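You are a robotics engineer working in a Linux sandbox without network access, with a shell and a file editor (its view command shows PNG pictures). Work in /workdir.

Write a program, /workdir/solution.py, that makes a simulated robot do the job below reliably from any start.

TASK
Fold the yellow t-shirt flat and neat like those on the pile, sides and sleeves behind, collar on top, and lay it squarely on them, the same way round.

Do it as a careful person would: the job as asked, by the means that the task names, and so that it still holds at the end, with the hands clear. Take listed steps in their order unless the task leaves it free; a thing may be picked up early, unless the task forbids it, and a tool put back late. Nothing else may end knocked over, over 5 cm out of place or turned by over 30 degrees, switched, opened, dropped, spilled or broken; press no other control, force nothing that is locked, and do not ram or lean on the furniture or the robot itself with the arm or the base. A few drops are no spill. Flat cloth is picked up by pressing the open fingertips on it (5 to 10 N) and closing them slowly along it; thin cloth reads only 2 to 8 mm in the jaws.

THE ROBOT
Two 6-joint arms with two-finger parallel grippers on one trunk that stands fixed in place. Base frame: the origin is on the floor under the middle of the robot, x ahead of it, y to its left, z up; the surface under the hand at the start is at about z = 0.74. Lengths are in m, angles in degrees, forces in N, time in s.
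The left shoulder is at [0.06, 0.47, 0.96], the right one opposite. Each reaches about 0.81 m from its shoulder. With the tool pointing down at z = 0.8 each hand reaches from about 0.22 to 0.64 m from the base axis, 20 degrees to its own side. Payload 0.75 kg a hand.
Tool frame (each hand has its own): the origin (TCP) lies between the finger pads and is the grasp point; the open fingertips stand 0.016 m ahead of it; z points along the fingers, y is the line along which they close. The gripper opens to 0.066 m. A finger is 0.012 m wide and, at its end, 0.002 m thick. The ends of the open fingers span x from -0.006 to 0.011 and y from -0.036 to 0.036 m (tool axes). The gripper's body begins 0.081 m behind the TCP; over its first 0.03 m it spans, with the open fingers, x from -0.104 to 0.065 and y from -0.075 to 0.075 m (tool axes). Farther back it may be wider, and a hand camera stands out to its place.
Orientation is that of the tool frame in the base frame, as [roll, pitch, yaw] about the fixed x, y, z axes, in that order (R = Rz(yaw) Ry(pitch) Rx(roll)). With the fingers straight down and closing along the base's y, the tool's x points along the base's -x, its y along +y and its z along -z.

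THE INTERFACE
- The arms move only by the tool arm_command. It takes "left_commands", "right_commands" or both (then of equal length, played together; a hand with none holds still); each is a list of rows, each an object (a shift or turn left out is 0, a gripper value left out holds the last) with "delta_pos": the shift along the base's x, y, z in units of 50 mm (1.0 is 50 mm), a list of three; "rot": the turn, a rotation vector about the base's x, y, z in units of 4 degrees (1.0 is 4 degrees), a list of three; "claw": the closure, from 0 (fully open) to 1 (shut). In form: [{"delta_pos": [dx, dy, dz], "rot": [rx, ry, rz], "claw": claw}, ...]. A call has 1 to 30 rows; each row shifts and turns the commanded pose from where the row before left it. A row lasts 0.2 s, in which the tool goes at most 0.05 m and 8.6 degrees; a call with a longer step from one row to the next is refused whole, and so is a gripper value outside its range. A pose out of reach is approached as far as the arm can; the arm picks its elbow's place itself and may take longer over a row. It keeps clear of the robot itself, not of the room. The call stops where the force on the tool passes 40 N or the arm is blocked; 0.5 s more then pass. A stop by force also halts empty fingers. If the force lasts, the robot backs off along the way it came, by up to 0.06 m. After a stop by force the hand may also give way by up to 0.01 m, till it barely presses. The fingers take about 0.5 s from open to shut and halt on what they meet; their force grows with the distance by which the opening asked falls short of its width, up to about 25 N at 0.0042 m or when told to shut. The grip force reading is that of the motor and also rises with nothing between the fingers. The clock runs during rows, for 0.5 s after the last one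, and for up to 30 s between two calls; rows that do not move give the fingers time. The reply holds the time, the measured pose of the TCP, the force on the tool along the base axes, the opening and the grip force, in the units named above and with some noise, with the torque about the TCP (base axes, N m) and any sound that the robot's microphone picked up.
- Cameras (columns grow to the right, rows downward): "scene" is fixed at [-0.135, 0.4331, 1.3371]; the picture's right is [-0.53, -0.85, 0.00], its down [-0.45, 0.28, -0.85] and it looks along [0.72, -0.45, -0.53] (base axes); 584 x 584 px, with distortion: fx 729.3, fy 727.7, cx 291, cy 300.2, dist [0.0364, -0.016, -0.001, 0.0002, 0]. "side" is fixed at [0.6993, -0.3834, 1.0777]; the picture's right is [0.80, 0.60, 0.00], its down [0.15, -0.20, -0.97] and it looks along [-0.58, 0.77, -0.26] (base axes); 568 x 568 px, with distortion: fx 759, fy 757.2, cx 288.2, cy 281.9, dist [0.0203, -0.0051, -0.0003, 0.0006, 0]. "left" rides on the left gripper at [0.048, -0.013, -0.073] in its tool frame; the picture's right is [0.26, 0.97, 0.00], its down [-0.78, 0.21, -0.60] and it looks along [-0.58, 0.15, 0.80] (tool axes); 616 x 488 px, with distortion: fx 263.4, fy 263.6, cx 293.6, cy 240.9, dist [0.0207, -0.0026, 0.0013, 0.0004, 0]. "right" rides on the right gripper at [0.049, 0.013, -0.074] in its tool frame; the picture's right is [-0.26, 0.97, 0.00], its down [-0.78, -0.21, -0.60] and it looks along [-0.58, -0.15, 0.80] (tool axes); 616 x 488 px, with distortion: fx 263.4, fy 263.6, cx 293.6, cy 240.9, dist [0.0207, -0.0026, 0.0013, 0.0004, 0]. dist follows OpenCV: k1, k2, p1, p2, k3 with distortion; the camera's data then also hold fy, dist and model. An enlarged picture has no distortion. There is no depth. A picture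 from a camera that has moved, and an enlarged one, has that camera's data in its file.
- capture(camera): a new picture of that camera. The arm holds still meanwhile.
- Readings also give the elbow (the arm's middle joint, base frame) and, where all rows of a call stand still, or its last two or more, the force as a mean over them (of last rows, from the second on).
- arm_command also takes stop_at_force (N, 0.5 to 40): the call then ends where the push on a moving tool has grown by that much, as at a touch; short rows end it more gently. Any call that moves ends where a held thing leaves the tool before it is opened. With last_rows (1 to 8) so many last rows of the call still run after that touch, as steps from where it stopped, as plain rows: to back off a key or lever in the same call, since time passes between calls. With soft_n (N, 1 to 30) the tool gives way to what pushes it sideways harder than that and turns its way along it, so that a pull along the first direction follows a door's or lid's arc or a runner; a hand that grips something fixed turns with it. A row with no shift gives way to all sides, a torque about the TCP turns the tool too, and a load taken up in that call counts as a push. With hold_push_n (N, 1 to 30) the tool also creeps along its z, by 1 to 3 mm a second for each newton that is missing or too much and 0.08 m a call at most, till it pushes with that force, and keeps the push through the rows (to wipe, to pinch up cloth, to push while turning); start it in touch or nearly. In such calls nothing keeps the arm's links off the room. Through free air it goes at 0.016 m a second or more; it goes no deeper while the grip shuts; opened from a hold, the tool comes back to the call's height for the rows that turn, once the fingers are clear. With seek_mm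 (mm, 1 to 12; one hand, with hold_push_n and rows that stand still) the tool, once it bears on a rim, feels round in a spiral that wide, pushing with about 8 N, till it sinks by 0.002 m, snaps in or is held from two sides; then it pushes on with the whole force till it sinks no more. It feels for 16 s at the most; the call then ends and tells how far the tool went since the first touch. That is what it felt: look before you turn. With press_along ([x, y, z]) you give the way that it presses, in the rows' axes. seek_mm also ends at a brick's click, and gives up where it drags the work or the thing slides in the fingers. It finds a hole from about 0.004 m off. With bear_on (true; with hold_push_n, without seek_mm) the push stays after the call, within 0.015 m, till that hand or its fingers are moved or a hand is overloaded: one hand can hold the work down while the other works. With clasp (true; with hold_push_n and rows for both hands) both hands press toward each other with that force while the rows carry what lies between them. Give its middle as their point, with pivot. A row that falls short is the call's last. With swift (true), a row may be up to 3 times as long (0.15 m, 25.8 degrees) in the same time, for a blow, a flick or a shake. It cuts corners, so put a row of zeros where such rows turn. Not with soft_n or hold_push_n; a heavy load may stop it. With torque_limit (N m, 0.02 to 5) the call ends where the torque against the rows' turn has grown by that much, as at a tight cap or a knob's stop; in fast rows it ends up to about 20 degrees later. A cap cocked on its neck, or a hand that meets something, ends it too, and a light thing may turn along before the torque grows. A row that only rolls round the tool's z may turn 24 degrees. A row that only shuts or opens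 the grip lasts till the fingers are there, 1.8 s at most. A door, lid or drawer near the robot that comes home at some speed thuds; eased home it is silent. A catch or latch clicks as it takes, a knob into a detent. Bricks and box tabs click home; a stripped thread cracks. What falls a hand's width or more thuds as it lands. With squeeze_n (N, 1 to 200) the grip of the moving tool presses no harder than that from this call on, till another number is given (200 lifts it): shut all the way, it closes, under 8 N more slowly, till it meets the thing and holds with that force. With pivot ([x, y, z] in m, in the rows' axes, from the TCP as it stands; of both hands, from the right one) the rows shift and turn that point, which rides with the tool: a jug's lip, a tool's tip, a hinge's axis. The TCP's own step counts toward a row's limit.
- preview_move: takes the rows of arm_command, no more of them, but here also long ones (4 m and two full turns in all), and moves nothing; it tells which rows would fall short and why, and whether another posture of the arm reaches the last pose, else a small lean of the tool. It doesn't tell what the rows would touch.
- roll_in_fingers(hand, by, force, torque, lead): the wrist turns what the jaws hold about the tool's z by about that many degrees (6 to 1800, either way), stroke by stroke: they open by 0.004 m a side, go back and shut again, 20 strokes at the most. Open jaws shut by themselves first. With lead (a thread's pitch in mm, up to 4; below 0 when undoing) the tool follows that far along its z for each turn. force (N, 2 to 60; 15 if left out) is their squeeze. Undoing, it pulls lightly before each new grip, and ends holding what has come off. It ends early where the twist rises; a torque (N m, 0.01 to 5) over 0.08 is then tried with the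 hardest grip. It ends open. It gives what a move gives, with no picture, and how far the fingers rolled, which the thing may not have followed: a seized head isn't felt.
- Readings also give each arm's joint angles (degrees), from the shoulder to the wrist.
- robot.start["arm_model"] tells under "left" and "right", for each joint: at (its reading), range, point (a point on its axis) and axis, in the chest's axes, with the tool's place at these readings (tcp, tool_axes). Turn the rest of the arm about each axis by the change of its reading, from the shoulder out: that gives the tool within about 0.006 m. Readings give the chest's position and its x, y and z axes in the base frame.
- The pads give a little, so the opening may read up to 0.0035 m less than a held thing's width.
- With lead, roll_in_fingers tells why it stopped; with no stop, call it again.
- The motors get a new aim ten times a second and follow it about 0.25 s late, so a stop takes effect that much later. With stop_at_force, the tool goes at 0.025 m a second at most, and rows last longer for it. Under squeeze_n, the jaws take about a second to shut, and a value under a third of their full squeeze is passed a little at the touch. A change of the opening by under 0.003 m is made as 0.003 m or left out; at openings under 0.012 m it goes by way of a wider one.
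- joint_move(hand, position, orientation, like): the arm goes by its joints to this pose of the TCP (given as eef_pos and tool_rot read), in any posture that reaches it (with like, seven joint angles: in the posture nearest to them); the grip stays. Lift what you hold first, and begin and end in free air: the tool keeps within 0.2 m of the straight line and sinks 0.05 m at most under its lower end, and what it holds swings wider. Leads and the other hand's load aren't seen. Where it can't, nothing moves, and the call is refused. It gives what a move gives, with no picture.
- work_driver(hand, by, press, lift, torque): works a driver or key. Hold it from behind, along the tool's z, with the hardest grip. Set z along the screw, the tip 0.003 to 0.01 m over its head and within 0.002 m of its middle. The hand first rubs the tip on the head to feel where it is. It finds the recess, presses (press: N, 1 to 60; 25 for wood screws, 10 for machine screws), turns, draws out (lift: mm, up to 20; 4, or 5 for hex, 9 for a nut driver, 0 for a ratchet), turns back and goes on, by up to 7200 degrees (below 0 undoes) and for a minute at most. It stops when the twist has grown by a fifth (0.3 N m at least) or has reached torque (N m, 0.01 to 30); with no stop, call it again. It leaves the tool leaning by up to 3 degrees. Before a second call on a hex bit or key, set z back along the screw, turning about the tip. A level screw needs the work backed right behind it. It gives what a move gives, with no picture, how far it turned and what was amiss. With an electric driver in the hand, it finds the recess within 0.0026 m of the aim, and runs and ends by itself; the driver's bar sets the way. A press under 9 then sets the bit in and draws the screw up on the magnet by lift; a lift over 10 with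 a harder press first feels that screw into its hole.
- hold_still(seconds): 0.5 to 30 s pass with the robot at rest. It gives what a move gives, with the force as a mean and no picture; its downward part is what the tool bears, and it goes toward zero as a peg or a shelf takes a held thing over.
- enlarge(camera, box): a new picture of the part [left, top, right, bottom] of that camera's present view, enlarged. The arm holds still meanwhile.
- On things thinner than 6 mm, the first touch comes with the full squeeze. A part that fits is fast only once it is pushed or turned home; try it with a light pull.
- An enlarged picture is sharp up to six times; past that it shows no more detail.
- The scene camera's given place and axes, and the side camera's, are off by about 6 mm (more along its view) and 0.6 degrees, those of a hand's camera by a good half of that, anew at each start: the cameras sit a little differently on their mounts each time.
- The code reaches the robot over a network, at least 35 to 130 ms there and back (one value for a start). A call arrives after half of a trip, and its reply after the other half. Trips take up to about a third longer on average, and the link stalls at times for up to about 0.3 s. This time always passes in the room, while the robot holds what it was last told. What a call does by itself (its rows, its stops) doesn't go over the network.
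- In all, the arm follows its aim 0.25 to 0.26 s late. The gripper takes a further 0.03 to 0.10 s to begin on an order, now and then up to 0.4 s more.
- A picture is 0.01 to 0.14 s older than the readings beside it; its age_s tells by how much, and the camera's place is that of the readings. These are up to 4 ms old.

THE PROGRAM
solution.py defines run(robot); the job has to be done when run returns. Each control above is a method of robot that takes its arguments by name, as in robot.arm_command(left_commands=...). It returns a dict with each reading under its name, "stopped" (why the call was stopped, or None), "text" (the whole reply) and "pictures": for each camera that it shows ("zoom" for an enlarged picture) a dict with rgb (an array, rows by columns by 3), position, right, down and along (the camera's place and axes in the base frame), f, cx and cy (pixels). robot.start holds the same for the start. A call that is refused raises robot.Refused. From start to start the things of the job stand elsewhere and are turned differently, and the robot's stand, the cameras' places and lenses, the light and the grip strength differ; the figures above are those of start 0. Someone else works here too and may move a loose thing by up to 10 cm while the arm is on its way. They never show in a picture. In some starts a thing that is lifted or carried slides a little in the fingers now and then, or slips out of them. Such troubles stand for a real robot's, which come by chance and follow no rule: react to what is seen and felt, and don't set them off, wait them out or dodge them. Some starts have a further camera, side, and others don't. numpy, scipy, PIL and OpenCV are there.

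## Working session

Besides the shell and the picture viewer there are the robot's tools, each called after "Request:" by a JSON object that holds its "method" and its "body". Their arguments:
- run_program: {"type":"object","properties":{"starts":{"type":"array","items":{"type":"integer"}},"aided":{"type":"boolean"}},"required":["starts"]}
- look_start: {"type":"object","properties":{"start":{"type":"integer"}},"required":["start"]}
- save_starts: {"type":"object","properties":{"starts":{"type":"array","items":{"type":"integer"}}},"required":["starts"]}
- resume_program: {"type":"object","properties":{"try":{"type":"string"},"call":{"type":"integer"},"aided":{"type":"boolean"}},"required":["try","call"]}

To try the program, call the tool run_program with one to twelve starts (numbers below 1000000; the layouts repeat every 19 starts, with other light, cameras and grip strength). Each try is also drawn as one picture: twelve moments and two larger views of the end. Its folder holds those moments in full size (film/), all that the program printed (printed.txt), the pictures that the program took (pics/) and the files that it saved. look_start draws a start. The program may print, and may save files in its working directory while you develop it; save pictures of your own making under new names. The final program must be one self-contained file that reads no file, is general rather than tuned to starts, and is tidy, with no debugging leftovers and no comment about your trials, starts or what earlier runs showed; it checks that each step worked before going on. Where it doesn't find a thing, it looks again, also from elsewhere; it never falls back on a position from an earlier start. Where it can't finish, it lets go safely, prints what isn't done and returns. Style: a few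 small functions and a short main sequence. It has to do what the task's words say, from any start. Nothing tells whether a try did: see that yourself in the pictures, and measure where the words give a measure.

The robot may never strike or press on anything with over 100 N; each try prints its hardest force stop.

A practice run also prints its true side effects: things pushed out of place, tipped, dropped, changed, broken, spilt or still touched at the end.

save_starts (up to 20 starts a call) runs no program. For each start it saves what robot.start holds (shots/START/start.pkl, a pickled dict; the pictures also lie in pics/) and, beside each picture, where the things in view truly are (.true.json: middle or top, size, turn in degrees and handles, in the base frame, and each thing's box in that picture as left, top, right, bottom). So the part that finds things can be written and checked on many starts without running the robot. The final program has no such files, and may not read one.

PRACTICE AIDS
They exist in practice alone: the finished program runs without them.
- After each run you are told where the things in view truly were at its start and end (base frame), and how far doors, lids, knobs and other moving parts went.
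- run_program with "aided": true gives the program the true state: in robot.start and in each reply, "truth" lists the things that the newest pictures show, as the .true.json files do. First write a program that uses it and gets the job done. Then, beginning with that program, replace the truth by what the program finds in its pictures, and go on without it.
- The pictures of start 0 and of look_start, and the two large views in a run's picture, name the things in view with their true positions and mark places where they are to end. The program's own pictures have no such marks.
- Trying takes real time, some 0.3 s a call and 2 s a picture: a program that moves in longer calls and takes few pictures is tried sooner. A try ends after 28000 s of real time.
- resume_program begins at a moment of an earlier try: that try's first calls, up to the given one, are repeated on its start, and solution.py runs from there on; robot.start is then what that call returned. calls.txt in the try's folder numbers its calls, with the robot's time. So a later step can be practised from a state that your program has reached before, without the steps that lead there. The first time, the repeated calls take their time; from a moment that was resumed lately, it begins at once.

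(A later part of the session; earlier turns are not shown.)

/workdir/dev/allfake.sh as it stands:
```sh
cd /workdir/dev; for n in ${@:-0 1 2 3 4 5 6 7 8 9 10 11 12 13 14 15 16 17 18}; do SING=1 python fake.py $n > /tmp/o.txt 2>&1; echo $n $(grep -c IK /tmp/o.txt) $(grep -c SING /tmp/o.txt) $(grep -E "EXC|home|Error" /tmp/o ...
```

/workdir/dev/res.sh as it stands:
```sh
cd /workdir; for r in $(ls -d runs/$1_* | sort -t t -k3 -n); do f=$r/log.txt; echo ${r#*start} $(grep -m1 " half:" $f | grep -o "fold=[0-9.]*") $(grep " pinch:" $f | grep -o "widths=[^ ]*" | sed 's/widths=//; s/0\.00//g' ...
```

```bash
cd /workdir; time bash dev/allfake.sh
```

```text
0 0 0 home miss [-0.017 -0.002] 6 R(0,1)0.09/25 R(0,1)0.14/-37 | L(0,-1)0.10/26 R(0,-1)0.14/-7
1 0 0 home miss [-0.004 -0. ] 4 R(0,1)0.22/14 R(0,1)0.11/-29 | L(0,-1)0.10/26 R(0,-1)0.23/-8
2 0 0 home miss [-0.001 0.002] 0 R(0,1)0.19/-11 R(0,1)0.24/-14 | L(0,-1)0.13/24 R(0,-1)0.3 /1
3 0 0 home miss [-0.002 0.001] 1 R(0,1)0.21/33 R(0,1)0.13/-34 | L(0,-1)0.13/34 R(0,-1)0.21/-32
4 0 0 home miss [-0.002 0. ] 0 R(0,1)0.22/-43 | L(0,-1)0.09/23 R(0,-1)0.13/19
5 0 0 home miss [-0.002 0.001] 1 R(0,1)0.27/-0 R(0,1)0.10/-28 | L(0,-1)0.11/28 R(0,-1)0.27/0
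6 0 0 home miss [-0.003 0.002] 3 R(0,1)0.23/33 R(0,1)0.13/-33 | L(0,-1)0.12/31 R(0,-1)0.23/-28
7 0 0 home miss [-0.002 0.001] -1 R(0,1)0.19/-24 | L(0,-1)0.11/14 R(0,-1)0.08/10
8 0 0 home miss [-0.002 0. ] 0 R(0,1)0.25/-51 | L(0,-1)0.10/13 R(0,-1)0.14/37
9 0 0 home miss [-0.002 0. ] 0 R(0,1)0.27/-8 R(0,1)0.08/-17 | L(0,-1)0.06/17 R(0,-1)0.29/8
10 0 0 home miss [-0.001 0.001] 0 R(0,1)0.27/-23 | L(0,-1)0.06/8 R(0,-1)0.20/15
11 0 0 home miss [-0.002 -0.001] -1 R(0,1)0.18/-35 | L(0,-1)0.12/33 R(0,-1)0.05/1
12 0 0 home miss [-0.001 0.001] 0 R(0,1)0.23/-14 R(0,1)0.11/-28 | L(0,-1)0.11/28 R(0,-1)0.23/15
13 0 0 home miss [-0.004 0.001] 0 R(0,1)0.21/19 R(0,1)0.11/-29 | L(0,-1)0.11/29 R(0,-1)0.21/-20
14 0 0 home miss [-0.007 -0.001] 4 R(0,1)0.16/43 R(0,1)0.14/-38 | L(0,-1)0.13/34 R(0,-1)0.18/-35
15 0 0 home miss [-0.001 0.003] 4 R(0,1)0.27/18 R(0,1)0.11/-29 | L(0,-1)0.10/26 R(0,-1)0.28/-11
16 0 0 home miss [-0.001 0.001] 0 R(0,1)0.08/-0 R(0,1)0.27/-30 | L(0,-1)0.12/30 R(0,-1)0.24/0
17 0 0 home miss [-0.001 0. ] 0 R(0,1)0.27/-27 | L(0,-1)0.09/23 R(0,-1)0.17/3
18 0 0 home miss [-0.006 0.003] 0 R(0,-1)0.11/23 R(0,1)0.18/21 R(0,1)0.15/-38 | L(0,-1)0.10/25 R(0,-1)0.06/-12 R(0,-1)0.05/9 R(0,-1)0.24/-24 R(0,1)0.28/-3
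real	1m51.744s
user	1m53.709s
sys	0m10.087s
```

Request:
{"method": "run_program", "body": {"starts": [2,7,8,11,13,15,18,0,4,5,10,17], "aided": true}}

```text
start 2: the program ran to its end; ended at 301 s after 244 calls; force stops 0; side effects: none; picture: runs/030_start2/film.png
truly, at the start (base frame, m): yellow t-shirt middle [0.457, -0.081, 0.742], its own corners (two of the hem, then the upper outer ends) [[0.254, 0.119, 0.742], [0.203, -0.21, 0.742], [0.532, -0.348, 0.743], [0.609, 0.151, 0.743]], the middle of its top edge [0.658, -0.112, 0.742], 100% lying open; folded red t-shirt middle [0.335, -0.563, 0.771], turned -84.0 degrees; folded teal t-shirt middle [0.335, -0.556, 0.75], turned -86.0 degrees
truly, at the end (base frame, m): yellow t-shirt middle [0.331, -0.564, 0.793], its own corners (two of the hem, then the upper outer ends) [[0.427, -0.512, 0.783], [0.408, -0.569, 0.783], [0.315, -0.519, 0.802], [0.398, -0.577, 0.783]], the middle of its top edge [0.445, -0.564, 0.783], 29% lying open; folded red t-shirt middle [0.332, -0.562, 0.771], turned -80.0 degrees; folded teal t-shirt middle [0.338, -0.554, 0.75], turned -82.0 degrees

start 7: the program ran to its end; ended at 209 s after 164 calls; force stops 0; side effects: none; picture: runs/030_start7/film.png
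truly, at the start (base frame, m): yellow t-shirt middle [0.467, 0.076, 0.742], its own corners (two of the hem, then the upper outer ends) [[0.277, 0.289, 0.742], [0.205, -0.036, 0.742], [0.524, -0.196, 0.743], [0.634, 0.297, 0.743]], the middle of its top edge [0.665, 0.031, 0.742], 100% lying open; folded red t-shirt middle [0.358, -0.32, 0.771], turned -85.0 degrees; folded teal t-shirt middle [0.358, -0.315, 0.75], turned -88.0 degrees
truly, at the end (base frame, m): yellow t-shirt middle [0.353, -0.324, 0.794], its own corners (two of the hem, then the upper outer ends) [[0.45, -0.312, 0.783], [0.446, -0.353, 0.783], [0.366, -0.293, 0.793], [0.4, -0.353, 0.782]], the middle of its top edge [0.462, -0.314, 0.786], 28% lying open; folded red t-shirt middle [0.366, -0.322, 0.771], turned -87.0 degrees; folded teal t-shirt middle [0.367, -0.319, 0.75], turned -88.0 degrees

start 8: the program ran to its end; ended at 210 s after 166 calls; force stops 0; side effects: none; picture: runs/030_start8/film.png
truly, at the start (base frame, m): yellow t-shirt middle [0.465, 0.096, 0.742], its own corners (two of the hem, then the upper outer ends) [[0.242, 0.273, 0.742], [0.226, -0.059, 0.742], [0.567, -0.162, 0.743], [0.592, 0.342, 0.743]], the middle of its top edge [0.668, 0.086, 0.742], 100% lying open; folded red t-shirt middle [0.384, -0.378, 0.771], turned -58.0 degrees; folded teal t-shirt middle [0.379, -0.379, 0.75], turned -61.0 degrees
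truly, at the end (base frame, m): yellow t-shirt middle [0.387, -0.372, 0.794], its own corners (two of the hem, then the upper outer ends) [[0.469, -0.318, 0.783], [0.475, -0.341, 0.783], [0.385, -0.331, 0.791], [0.442, -0.38, 0.783]], the middle of its top edge [0.487, -0.32, 0.795], 28% lying open; folded red t-shirt middle [0.385, -0.371, 0.771], turned -63.0 degrees; folded teal t-shirt middle [0.381, -0.373, 0.75], turned -63.0 degrees

start 11: the program ran to its end; ended at 203 s after 165 calls; force stops 0; side effects: none; picture: runs/030_start11/film.png
truly, at the start (base frame, m): yellow t-shirt middle [0.497, 0.162, 0.742], its own corners (two of the hem, then the upper outer ends) [[0.273, 0.337, 0.742], [0.259, 0.005, 0.742], [0.602, -0.095, 0.743], [0.622, 0.409, 0.743]], the middle of its top edge [0.7, 0.153, 0.742], 100% lying open; folded red t-shirt middle [0.43, -0.306, 0.771], turned -72.0 degrees; folded teal t-shirt middle [0.428, -0.3, 0.75], turned -75.0 degrees
truly, at the end (base frame, m): yellow t-shirt middle [0.415, -0.303, 0.793], its own corners (two of the hem, then the upper outer ends) [[0.484, -0.26, 0.785], [0.496, -0.298, 0.786], [0.439, -0.256, 0.791], [0.461, -0.31, 0.782]], the middle of its top edge [0.528, -0.261, 0.783], 31% lying open; folded red t-shirt middle [0.437, -0.298, 0.771], turned -75.0 degrees; folded teal t-shirt middle [0.436, -0.291, 0.75], turned -75.0 degrees

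start 13: the program ran to its end; ended at 281 s after 231 calls; force stops 0; side effects: none; picture: runs/030_start13/film.png
truly, at the start (base frame, m): yellow t-shirt middle [0.442, -0.027, 0.742], its own corners (two of the hem, then the upper outer ends) [[0.217, 0.148, 0.742], [0.204, -0.185, 0.742], [0.547, -0.284, 0.743], [0.567, 0.22, 0.743]], the middle of its top edge [0.645, -0.035, 0.742], 100% lying open; folded red t-shirt middle [0.425, -0.459, 0.771], turned -99.0 degrees; folded teal t-shirt middle [0.423, -0.46, 0.75], turned -102.0 degrees
truly, at the end (base frame, m): yellow t-shirt middle [0.387, -0.502, 0.783], its own corners (two of the hem, then the upper outer ends) [[0.492, -0.483, 0.783], [0.468, -0.552, 0.783], [0.418, -0.484, 0.792], [0.4, -0.516, 0.782]], the middle of its top edge [0.497, -0.538, 0.785], 27% lying open; folded red t-shirt middle [0.415, -0.461, 0.771], turned -103.0 degrees; folded teal t-shirt middle [0.42, -0.464, 0.75], turned -99.0 degrees

start 15: the program ran to its end; ended at 363 s after 286 calls; force stops 0; side effects: none; picture: runs/030_start15/film.png
truly, at the start (base frame, m): yellow t-shirt middle [0.47, -0.056, 0.742], its own corners (two of the hem, then the upper outer ends) [[0.194, 0.017, 0.742], [0.313, -0.294, 0.742], [0.667, -0.251, 0.743], [0.486, 0.221, 0.743]], the middle of its top edge [0.659, 0.017, 0.742], 100% lying open; folded red t-shirt middle [0.5, -0.512, 0.771], turned -97.0 degrees; folded teal t-shirt middle [0.498, -0.514, 0.75], turned -99.0 degrees
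truly, at the end (base frame, m): yellow t-shirt middle [0.524, -0.528, 0.793], its own corners (two of the hem, then the upper outer ends) [[0.615, -0.531, 0.783], [0.607, -0.565, 0.783], [0.539, -0.481, 0.795], [0.585, -0.565, 0.783]], the middle of its top edge [0.634, -0.539, 0.783], 28% lying open; folded red t-shirt middle [0.535, -0.521, 0.771], turned -97.0 degrees; folded teal t-shirt middle [0.539, -0.521, 0.75], turned -96.0 degrees

start 18: the program ran to its end; ended at 388 s after 293 calls; force stops 0; side effects: none; picture: runs/030_start18/film.png
truly, at the start (base frame, m): yellow t-shirt middle [0.468, 0.099, 0.742], its own corners (two of the hem, then the upper outer ends) [[0.227, 0.251, 0.742], [0.248, -0.081, 0.742], [0.598, -0.145, 0.743], [0.566, 0.358, 0.743]], the middle of its top edge [0.671, 0.112, 0.742], 100% lying open
truly, at the end (base frame, m): yellow t-shirt middle [0.578, -0.355, 0.793], its own corners (two of the hem, then the upper outer ends) [[0.693, -0.378, 0.783], [0.631, -0.4, 0.786], [0.595, -0.314, 0.795], [0.632, -0.41, 0.783]], the middle of its top edge [0.664, -0.432, 0.783], 30% lying open; folded red t-shirt middle [0.586, -0.358, 0.771], turned -119.0 degrees; folded teal t-shirt middle [0.58, -0.359, 0.75], turned -110.0 degrees

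start 0: the program ran to its end; ended at 262 s after 202 calls; force stops 0; side effects: none; picture: runs/030_start0/film.png
truly, at the start (base frame, m): yellow t-shirt middle [0.449, 0.121, 0.742], its own corners (two of the hem, then the upper outer ends) [[0.229, 0.302, 0.742], [0.207, -0.03, 0.742], [0.547, -0.139, 0.743], [0.58, 0.365, 0.743]], the middle of its top edge [0.652, 0.107, 0.742], 100% lying open
truly, at the end (base frame, m): yellow t-shirt middle [0.499, -0.361, 0.793], its own corners (two of the hem, then the upper outer ends) [[0.591, -0.347, 0.783], [0.606, -0.397, 0.785], [0.551, -0.323, 0.791], [0.525, -0.4, 0.783]], the middle of its top edge [0.607, -0.364, 0.786], 27% lying open; folded red t-shirt middle [0.508, -0.368, 0.771], turned -95.0 degrees; folded teal t-shirt middle [0.507, -0.368, 0.75], turned -94.0 degrees

start 4: the program ran to its end; ended at 271 s after 223 calls; force stops 0; side effects: none; picture: runs/030_start4/film.png
truly, at the start (base frame, m): yellow t-shirt middle [0.452, 0.077, 0.742], its own corners (two of the hem, then the upper outer ends) [[0.234, 0.26, 0.742], [0.209, -0.072, 0.742], [0.548, -0.184, 0.743], [0.585, 0.32, 0.743]], the middle of its top edge [0.654, 0.061, 0.742], 100% lying open
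truly, at the end (base frame, m): yellow t-shirt middle [0.528, -0.342, 0.794], its own corners (two of the hem, then the upper outer ends) [[0.607, -0.301, 0.792], [0.601, -0.336, 0.796], [0.532, -0.301, 0.791], [0.589, -0.331, 0.782]], the middle of its top edge [0.632, -0.284, 0.783], 28% lying open; folded red t-shirt middle [0.532, -0.32, 0.771], turned -65.0 degrees; folded teal t-shirt middle [0.537, -0.33, 0.75], turned -66.0 degrees

start 5: the program ran to its end; ended at 278 s after 209 calls; force stops 0; side effects: none; picture: runs/030_start5/film.png
truly, at the start (base frame, m): yellow t-shirt middle [0.461, -0.064, 0.742], its own corners (two of the hem, then the upper outer ends) [[0.253, 0.131, 0.742], [0.21, -0.199, 0.742], [0.542, -0.329, 0.743], [0.607, 0.171, 0.743]], the middle of its top edge [0.662, -0.09, 0.742], 100% lying open
truly, at the end (base frame, m): yellow t-shirt middle [0.514, -0.508, 0.793], its own corners (two of the hem, then the upper outer ends) [[0.594, -0.486, 0.783], [0.592, -0.512, 0.783], [0.539, -0.463, 0.793], [0.545, -0.519, 0.783]], the middle of its top edge [0.629, -0.481, 0.783], 29% lying open; folded red t-shirt middle [0.54, -0.501, 0.771], turned -84.0 degrees; folded teal t-shirt middle [0.543, -0.494, 0.75], turned -84.0 degrees

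start 10: the program ran to its end; ended at 179 s after 152 calls; force stops 6, the hardest at 45 N; side effects: vt pile was pushed out of place; vt pile was pushed out of place; vt shirt is still touched; picture: runs/030_start10/film.png
truly, at the start (base frame, m): yellow t-shirt middle [0.424, 0.115, 0.742], its own corners (two of the hem, then the upper outer ends) [[0.181, 0.265, 0.742], [0.205, -0.067, 0.742], [0.557, -0.128, 0.743], [0.521, 0.375, 0.743]], the middle of its top edge [0.627, 0.13, 0.742], 100% lying open; folded red t-shirt middle [0.33, -0.399, 0.771], turned -86.0 degrees; folded teal t-shirt middle [0.331, -0.394, 0.75], turned -89.0 degrees
truly, at the end (base frame, m): yellow t-shirt middle [0.335, -0.297, 1.006], its own corners (two of the hem, then the upper outer ends) [[0.437, -0.366, 0.879], [0.412, -0.331, 1.083], [0.312, -0.332, 1.015], [0.396, -0.306, 0.791]], the middle of its top edge [0.443, -0.314, 1.05], 10% lying open; folded red t-shirt middle [0.338, -0.247, 0.771], turned -97.0 degrees; folded teal t-shirt middle [0.333, -0.313, 0.75], turned -96.0 degrees
EXC Interrupted('a pose was out of reach')

start 17: the program ran to its end; ended at 340 s after 268 calls; force stops 0; side effects: vt pile was pushed out of place; picture: runs/030_start17/film.png
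truly, at the start (base frame, m): yellow t-shirt middle [0.469, 0.026, 0.742], its own corners (two of the hem, then the upper outer ends) [[0.316, 0.268, 0.742], [0.192, -0.041, 0.742], [0.48, -0.25, 0.743], [0.67, 0.217, 0.743]], the middle of its top edge [0.657, -0.05, 0.742], 100% lying open; folded red t-shirt middle [0.502, -0.394, 0.771], turned -76.0 degrees; folded teal t-shirt middle [0.501, -0.385, 0.75], turned -79.0 degrees
truly, at the end (base frame, m): yellow t-shirt middle [0.48, -0.237, 0.794], its own corners (two of the hem, then the upper outer ends) [[0.576, -0.213, 0.783], [0.56, -0.235, 0.787], [0.491, -0.197, 0.791], [0.534, -0.262, 0.782]], the middle of its top edge [0.59, -0.208, 0.785], 29% lying open; folded red t-shirt middle [0.495, -0.224, 0.771], turned -81.0 degrees; folded teal t-shirt middle [0.505, -0.212, 0.75], turned -77.0 degrees
```

```bash
cd /workdir; python dev/pushes.py 030 | cut -c1-200; bash dev/res.sh 030
```

```text
== 0 {'lean': 12, 'gain': (0.5, 0.5, 0.8)}
   R(0,1) 0.10/+25 z[3,1,1,17,7,8] l12 end z11 | err [(13, 6, 5), (14, -1, 1)]
   R(0,1) 0.15/-40 z[3,1,6,8,9,7,8] l12 end z11 | err [(26, -8, 1), (24, -19, 1)]
   --
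   L(0,-1) 0.09/+21 z[3,8,11,7,6,12] l37 end z15 | err [(9, 13, -3), (11, 15, -3)]
   R(0,-1) 0.04/ +2 z[3,-0,3,7,7] l12 end z10 | err [(0, 1, -2), (1, 7, -2)]
   R(0,-1) 0.13/-11 z[2,1,3,7,7,7,7] l12 end z9 | err [(0, -3, -3), (-1, -3, -2)]
== 2 {'lean': 12, 'gain': (0.7, 0.7, 0.8)}
   R(0,1) 0.30/-13 z[5,6,8,9,9,9,9,9,10,10] l12 end z15 | err [(-34, 1, 2), (-35, -5, 2)]
   R(0,1) 0.14/-18 !!row 2 the force on the tool changed by as much as was asked; the comma z[11,11,8,10,10] l12 | err [(-21, -50, 5), (-25, -66, 7)]
   R(0,1) 0.05/ -7 !!row 3 the force on the tool changed by as much as was asked; the comma z[11,9,8] l12 | err [(-13, -33, 5), (-18, -52, 6)]
   R(0,1) 0.03/ -6 z[8,10,8,10,8] l12 end z16 | err [(3, 8, 0), (-4, -6, 1)]
   --
   L(0,-1) 0.16/+22 z[6,4,13,9,7,8,9] l38 end z16 | err [(8, -3, -4), (8, -3, -4)]
   R(0,-1) 0.29/ +8 z[1,0,7,9,9,9,9,9,10,9] l12 end z10 | err [(30, 1, -1), (33, 7, -2)]
   R(-1,0) 0.03/ -0 z[2,1,7,11] l12 end z13 | err [(-6, -1, 2), (0, 7, 0)]
== 4 {'lean': 12, 'gain': (0.7, 0.7, 0.8)}
   R(0,1) 0.22/-43 z[1,1,5,9,8,9,7,10,12] l12 end z14 | err [(40, -12, 0), (37, -19, 0)]
   --
   R(0,1) 0.03/ +4 z[-0,9,10,8,8] l12 end z8 | err [(7, 1, 1), (5, -11, 1)]
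   L(0,-1) 0.10/+24 z[5,3,10,4,13,16] l39 end z21 | err [(24, 14, -2), (25, 21, -3)]
   R(0,-1) 0.05/ +2 z[5,-5,3,5,7] l12 end z12 | err [(7, 5, -1), (8, 10, -2)]
   R(0,-1) 0.14/ -0 z[0,-0,0,3,6,7,7] l12 end z7 | err [(32, 10, 0), (33, 15, -2)]
   R(0,1) 0.07/ +6 z[-0,2,2,6,6] l12 end z6 | err [(10, 8, 2), (15, -2, 1)]
== 5 {'lean': 12, 'gain': (0.5, 0.5, 0.8)}
   R(0,1) 0.29/ -4 z[3,0,4,7,9,8,8,8,8,8] l12 end z11 | err [(40, 8, 2), (43, 9, 2)]
   R(0,1) 0.09/-21 z[8,6,9,4,8,11] l12 end z19 | err [(22, -6, 2), (20, -17, 3)]
   --
   L(0,-1) 0.09/+20 z[2,5,10,1,4,5] l38 end z6 | err [(22, 10, -3), (25, 11, -3)]
   R(0,-1) 0.04/ +6 z[1,-1,4,8,8] l12 end z9 | err [(5, 2, -2), (7, 8, -2)]
   R(0,-1) 0.28/ -2 z[-0,0,3,9,7,8,9,7,8,9] l12 end z9 | err [(15, 3, -2), (18, 10, -2)]
== 7 {'lean': 12, 'gain': (0.5, 0.5, 0.8)}
   R(0,1) 0.20/-25 z[7,11,11,6,9,10,9,8] l12 end z16 | err [(6, 0, 3), (3, -6, 3)]
   --
   L(0,-1) 0.07/ +9 z[3,6,14,7,7] l21 end z10 | err [(2, 6, -3), (-1, 1, -3)]
   R(0,-1) 0.14/+16 z[1,-0,4,9,9,9,9] l12 end z10 | err [(11, -2, -2), (12, 1, -2)]
== 8 {'lean': 12, 'gain': (0.7, 0.7, 0.8)}
   R(0,1) 0.25/-52 z[7,4,7,10,9,8,8,11,7] l12 end z14 | err [(-12, 8, 1), (-16, 3, 3)]
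   --
   L(0,-1) 0.14/+18 !!row 2 the force on the tool changed by as much as was asked; the comma z[4,4,12,8,6,14] l37 | err [(-7, 8, -5), (-10, 8, -4)]
   R(0,-1) 0.13/+33 z[4,1,7,10,11,10,9] l12 end z14 | err [(3, 7, -2), (-1, 5, -2)]
== 10 {'lean': 12, 'gain': (0.7, 0.7, 0.8)}
   R(0,1) 0.28/-24 !!row 3 the force on the tool changed by as much as was asked; the comma z[13,9,7,9,9,9] l13 | err [(-42, -121, 13), (-47, -188, 14)]
   R(0,1) 0.13/-12 !!row 3  40 N #74 [[0.302, -0.383, 0.778]] | err [(-42, -122, 13), (-47, -188, 14)]
   R(0,1) 0.13/-13 !!row 3  44 N #84 [[0.302, -0.376, 0.778]] | err [(-42, -122, 13), (-47, -188, 14)]
   R(0,1) 0.13/-13 !!row 1  45 N #95 [[0.301, -0.378, 0.778]] | err [(-42, -122, 13), (-47, -188, 14)]
   R(0,1) 0.13/-13 !!row 3  45 N #105 [[0.302, -0.377, 0.778]] | err [(-42, -122, 13), (-47, -188, 14)]
   R(0,1) 0.13/-13 !!row 3  43 N #115 [[0.302, -0.377, 0.778]] | err [(-42, -122, 13), (-47, -188, 14)]
   R(0,1) 0.13/-13 !!row 1  43 N #126 [[0.3, -0.377, 0.778]] | err [(-42, -122, 13), (-47, -188, 14)]
== 11 {'lean': 12, 'gain': (0.5, 0.5, 0.8)}
   R(0,1) 0.17/-34 z[5,4,6,7,9,6,12,8] l12 end z13 | err [(18, 0, 2), (14, -8, 2)]
   --
   L(0,-1) 0.09/+20 z[2,6,10,8,6,5] l28 end z7 | err [(2, 2, -3), (2, 6, -3)]
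   R(0,-1) 0.09/+14 z[1,0,5,10,8,9] l12 end z9 | err [(9, 2, -2), (8, 9, -2)]
== 13 {'lean': 12, 'gain': (0.7, 0.7, 0.8)}
   R(0,1) 0.22/+17 !!row 3 the force on the tool changed by as much as was asked; the comma z[6,7,7,6,8,9,12] l13 | err [(29, -35, -2), (33, -36, -2)]
   R(0,1) 0.15/-21 z[13,6,8,8,8,9,9] l12 end z22 | err [(10, -7, 0), (12, -122, 17)]
   --
   L(0,-1) 0.06/+11 z[-0,5,11,8,12] l26 end z11 | err [(3, 2, -3), (8, -64, 6)]
   R(0,-1) 0.26/ +0 z[2,1,4,8,8,8,9,9,8,8] l12 end z10 | err [(0, -7, -7), (5, -10, -3)]
   R(0,1) 0.03/ +2 | err [(7, -7, -4), (12, -10, 0)]
   R(0,1) 0.03/ +0 | err [(6, -10, -3), (11, -13, 1)]
   R(0,1) 0.03/ +0 | err [(6, -10, -3), (11, -13, 1)]
   R(0,1) 0.03/ +0 | err [(6, -10, -3), (11, -13, 1)]
   R(0,1) 0.03/ +0 | err [(6, -10, -3), (11, -13, 1)]
== 15 {'lean': 12, 'gain': (0.5, 0.5, 0.8)}
   R(0,1) 0.28/+16 z[1,1,6,8,8,7,8,8,6,7] l12 end z9 | err [(31, 7, 2), (35, 10, 2)]
   R(0,1) 0.11/-27 z[5,3,3,8,8,10] l12 end z14 | err [(20, -4, 2), (21, -15, 3)]
   --
   L(0,-1) 0.08/+19 z[7,2,7,12,15,15] l38 end z21 | err [(11, 14, -2), (14, 16, -2)]
   R(0,1) 0.06/ +0 z[-1,2,8,13,9] l12 end z8 | err [(4, 2, 1), (7, 3, 2)]
   L(0,-1) 0.07/+14 z[6,7,8,10,9] l37 end z14 | err [(10, 12, -4), (13, 11, -4)]
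   R(0,-1) 0.04/ +9 z[1,-0,3,7,7] l12 end z8 | err [(8, -2, -4), (10, -2, -4)]
   R(0,-1) 0.18/-37 !!row 3 the force on the tool changed by as much as was asked; the comma z[0,1,3,12,18] l13 | err [(-8, 119, 17), (-3, 127, 19)]
   R(0,-1) 0.03/ +5 z[4,-3,5,7,6] l12 end z10 | err [(4, -7, -5), (9, 1, -3)]
   R(0,-1) 0.17/ -4 z[1,1,4,6,7,7,7,7] l12 end z8 | err [(19, -6, -4), (23, -6, -3)]
== 17 {'lean': 12, 'gain': (0.5, 0.5, 0.8)}
   R(0,1) 0.27/-30 z[4,2,6,8,9,7,8,8,15,8] l12 end z12 | err [(41, -6, 0), (39, -15, 0)]
   --
   L(0,-1) 0.05/+13 z[5,4,15,4,4] l37 end z10 | err [(1, 9, -4), (1, 2, -3)]
   R(0,1) 0.09/+12 z[4,6,12,7,9,7] l12 end z11 | err [(13, 5, -1), (17, 5, 0)]
   L(0,-1) 0.10/+13 !!row 2 the force on the tool changed by as much as was asked; the comma z[7,9,7,10,15] l28 | err [(6, 17, -5), (5, 35, -7)]
   R(0,-1) 0.03/ +6 z[2,1,3,7,7] l12 end z9 | err [(5, -5, 1), (1, 6, -1)]
   R(0,1) 0.14/+13 z[4,0,1,7,5,5,6] l12 end z10 | err [(9, 17, 2), (14, 13, 0)]
   L(0,-1) 0.12/-19 !!row 3 the force on the tool changed by as much as was asked; the comma z[7,10,8,9,10] l35 | err [(7, 6, -4), (15, 12, 1)]
   R(0,-1) 0.03/ +0 z[4,-1,3,6,7] l12 end z10 | err [(13, 5, -7), (23, 17, -3)]
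== 18 {'lean': 12, 'gain': (0.7, 0.7, 0.8)}
   R(0,-1) 0.16/+11 z[-0,-0,-0,7,6,6,9] l12 end z8 | err [(18, -11, 0), (18, -8, -2)]
   R(0,1) 0.23/+31 z[3,3,3,7,10,12,10,10,8] l12 end z11 | err [(25, 10, 2), (30, 9, 1)]
   R(0,1) 0.14/-36 z[3,3,4,9,8,7,10] l12 end z14 | err [(24, -7, 1), (25, -15, 1)]
   --
   L(0,-1) 0.07/+17 z[11,7,13,1,10] l36 end z20 | err [(14, 5, -3), (17, 0, -4)]
   R(0,1) 0.11/+20 z[2,4,11,10,8,7] l12 end z9 | err [(5, 7, 0), (12, 3, 1)]
   L(0,-1) 0.08/+17 z[5,9,8,8,6,10] l23 end z15 | err [(11, 4, -4), (14, 5, -4)]
   R(0,-1) 0.24/-43 !!row 3 the force on the tool changed by as much as was asked; the comma z[7,-4,2,6,19] l14 | err [(-23, 162, 23), (-28, 193, 28)]
   R(0,-1) 0.22/ -4 z[3,-0,0,4,5,6,5,6,6] l12 end z9 | err [(-16, -27, -6), (-14, 5, -2)]
   R(0,1) 0.13/-24 z[3,1,3,8,7,7,7] l12 end z10 | err [(25, -8, -6), (19, -9, 3)]
0 fold=0.2206 [59,56] [73,64] length=0.2211 width=0.1922 at=[0.0008,0.0026] turn=3.5707 819 811 811
2 fold=0.207 [31,4] [46,65] length=0.2369 width=0.1912 at=[0.0113,-0.0015] turn=0.8427 821 82 819
4 fold=0.1978 [44,37] [81,66] length=0.2398 width=0.1858 at=[-0.0005,-0.0072] turn=0.0834 817 813 814
5 fold=0.2091 [3,46] [72,67] length=0.2304 width=0.1857 at=[-0.0138,-0.0027] turn=5.4077 814 813 814
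7 fold=0.2166 [54,27] [72,69] length=0.2274 width=0.1961 at=[-0.002,0.0014] turn=0.8266 823 819 819
8 fold=0.2173 [43,3] [7,66] length=0.2264 width=0.1923 at=[0.0142,0.0066] turn=0.5212 822 815 815
10 fold=0.2172 [59,53] [73,62]
11 fold=0.2056 [58,32] [68,64] length=0.2397 width=0.1926 at=[-0.01,0.0029] turn=4.9614 816 811 811
13 fold=0.225 [55,33] [66,64] length=0.2288 width=0.1962 at=[-0.0005,-0.0067] turn=-0.1935 818 813 82
15 fold=0.2151 [66,55] [6,67] length=0.2285 width=0.1918 at=[-0.001,-0.0031] turn=4.6834 817 812 813
17 fold=0.2085 [55,48] [67,72] length=0.235 width=0.1858 at=[0.0011,-0.0022] turn=3.8537 815 815 815
18 fold=0.2125 [34,53] [71,65] length=0.2454 width=0.1959 at=[0.0006,-0.0056] turn=4.3747 815 815 815
```

```bash
cd /workdir/runs/030_start13; ls . | head -50; ls film | head -30; sed -n 70,100p calls.txt | cut -c1-260; grep -n -E "push|runup|NOTE" log.txt | cut -c1-220 | head -30
```

```text
calls.txt
cam_scene_19_hang2.jpg
cam_scene_20_turn2.jpg
cam_scene_21_on_pile.jpg
cam_side_19_hang2.jpg
cam_side_20_turn2.jpg
cam_side_21_on_pile.jpg
film
film.png
log.txt
map_01_open.png
map_04_half.png
map_06_pile.png
map_10_pile.png
map_15_pile.png
map_17_half.png
map_22_result.png
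map_23_result.png
map_29_result.png
map_34_result.png
map_37_result.png
map_40_result.png
map_43_result.png
map_46_result.png
map_49_result.png
pics
printed.txt
solution.py
00_0s.png
01_17s.png
02_40s.png
03_58s.png
04_75s.png
05_100s.png
06_119s.png
07_141s.png
08_163s.png
09_194s.png
10_244s.png
11_281s.png
70 85.3 s arm_command
71 88.4 s arm_command
72 88.5 s capture
73 89.7 s arm_command
74 89.8 s capture
75 91.0 s arm_command
76 91.0 s capture
77 94.6 s arm_command
78 94.6 s capture
79 95.9 s arm_command
80 96.7 s arm_command
81 98.0 s arm_command
82 99.0 s arm_command
83 99.8 s arm_command
84 102.3 s arm_command
85 105.0 s arm_command
86 107.4 s arm_command
87 109.3 s arm_command
88 110.5 s arm_command
89 113.1 s arm_command
90 113.1 s capture
91 114.5 s arm_command
92 114.6 s capture
93 116.0 s arm_command
94 116.1 s capture
95 118.0 s arm_command
96 118.1 s capture
97 118.2 s capture
98 119.3 s arm_command
99 119.4 s capture
100 119.5 s capture
13:#54 t61 push: hand=-1.0 ahead=[0.0,1.0] far=0.2202 aside=0.0286 turn=17.3669 goal=(0.391 -0.236 8.7)
14:   NOTE stopped in row 3 (right hand): the force on the tool changed by as much as was asked; the commanded pose now lies on the row's line, as far along as the tool go #69 [[0.437, -0.37, 0.775]]
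15:#69 t84 runup: z=[6.0,7.0,7.0,6.0,8.0,9.0,12.0] lean=13.0368
16:A push ended early: stopped in row 3 (right hand): the force on the tool changed by as much as was asked; the commanded pose now lies on the row's line, as far along as the tool got
20:#76 t91 push: hand=-1.0 ahead=[0.0,1.0] far=0.1453 aside=0.0189 turn=-20.8951 goal=(0.409 -0.125 -15.2)
21:#87 t109 runup: z=[13.0,6.0,8.0,8.0,8.0,9.0,9.0] lean=12.0
22:#87 t109 pushed: miss=[0.0012,-0.0041,0.0219] f=[-3.0,-3.0,2.0]
43:#140 t170 push: hand=1.0 ahead=[-0.0,-1.0] far=0.0605 aside=0.0079 turn=11.0401 goal=(0.413 -0.192 -3.8)
44:#152 t186 runup: z=[-0.0,5.0,11.0,8.0,12.0] lean=25.7055
45:#152 t186 pushed: miss=[0.0038,0.0008,0.0113] f=[0.0,1.0,3.0]
50:#160 t195 push: hand=-1.0 ahead=[-0.0,-1.0] far=0.2551 aside=0.0332 turn=0.3416 goal=(0.415 -0.454 -5.6)
51:#178 t224 runup: z=[2.0,1.0,4.0,8.0,8.0,8.0,9.0,9.0,8.0,8.0] lean=12.0
52:#178 t224 pushed: miss=[-0.001,-0.0008,0.0095] f=[5.0,4.0,-3.0]
57:#185 t232 push: hand=-1.0 ahead=[0.0,1.0] far=0.0258 aside=-0.0034 turn=1.815 goal=(0.408 -0.454 -8.6)
58:A push ended early: the folded t-shirt has been moved
63:#194 t242 push: hand=-1.0 ahead=[0.0,1.0] far=0.0303 aside=-0.0039 turn=0.1553 goal=(0.409 -0.451 -10.3)
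64:A push ended early: the folded t-shirt has been moved
69:#203 t251 push: hand=-1.0 ahead=[0.0,1.0] far=0.0303 aside=-0.0039 turn=0.1553 goal=(0.409 -0.451 -10.4)
70:A push ended early: the folded t-shirt has been moved
75:#212 t260 push: hand=-1.0 ahead=[0.0,1.0] far=0.0303 aside=-0.0039 turn=0.1553 goal=(0.409 -0.451 -10.3)
76:A push ended early: the folded t-shirt has been moved
81:#221 t270 push: hand=-1.0 ahead=[0.0,1.0] far=0.0303 aside=-0.0039 turn=0.1553 goal=(0.409 -0.451 -10.4)
82:A push ended early: the folded t-shirt has been moved
```

```bash
cd /workdir/runs; grep -h -B1 -A1 NOTE 030_start{15,18,17,8}/log.txt | cut -c1-330 | sed 's/the force on the tool changed.*tool go//'; python - <<'E'
import cv2,numpy as np,glob
ims=[cv2.resize(cv2.imread(f),(400,400)) for f in sorted(glob.glob('/workdir/runs/030_start13/map_*result.png'))[:4]+sorted(glob.glob('/workdir/runs/030_start13/map_*pile.png'))+sorted(glob.glob('/workdir/runs/030_start10/map_*pile.png'))[1:2]]
cv2.imwrite('/workdir/pics/m.png',np.vstack([np.hstack(ims[:4]),np.hstack(ims[4:8])]))
E
```

```text
#221 t277 push: hand=-1.0 ahead=[-0.0,-1.0] far=0.1841 aside=0.0239 turn=-36.9907 goal=(0.547 -0.415 -16.0)
   NOTE stopped in row 3 (right hand):  #236 [[0.55, -0.19, 0.775]]
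#236 t298 runup: z=[0.0,1.0,3.0,12.0,18.0] lean=12.5152
--
#229 t298 push: hand=-1.0 ahead=[-0.0,-1.0] far=0.2431 aside=0.0316 turn=-43.0967 goal=(0.543 -0.393 -12.2)
   NOTE stopped in row 3 (right hand):  #240 [[0.506, -0.134, 0.78]]
#240 t316 runup: z=[7.0,-4.0,2.0,6.0,19.0] lean=13.6058
--
#166 t207 push: hand=1.0 ahead=[-0.0,-1.0] far=0.0975 aside=-0.0127 turn=13.1169 goal=(0.497 -0.178 21.7)
   NOTE stopped in row 2 (left hand): t #178 [[0.461, -0.066, 0.779]]
#178 t223 runup: z=[7.0,9.0,7.0,10.0,15.0] lean=27.8874
--
#226 t286 push: hand=1.0 ahead=[-0.0,-1.0] far=0.1167 aside=-0.0152 turn=-19.1807 goal=(0.475 -0.195 21.1)
   NOTE stopped in row 3 (left hand): t #240 [[0.476, -0.075, 0.771]]
#240 t305 runup: z=[7.0,10.0,8.0,9.0,10.0] lean=34.8011
--
#125 t153 push: hand=1.0 ahead=[-0.0,-1.0] far=0.1364 aside=0.0177 turn=17.7499 goal=(0.368 -0.255 -0.1)
   NOTE stopped in row 2 (left hand): t #138 [[0.342, -0.145, 0.768]]
#138 t172 runup: z=[4.0,4.0,12.0,8.0,6.0,14.0] lean=37.2776
```

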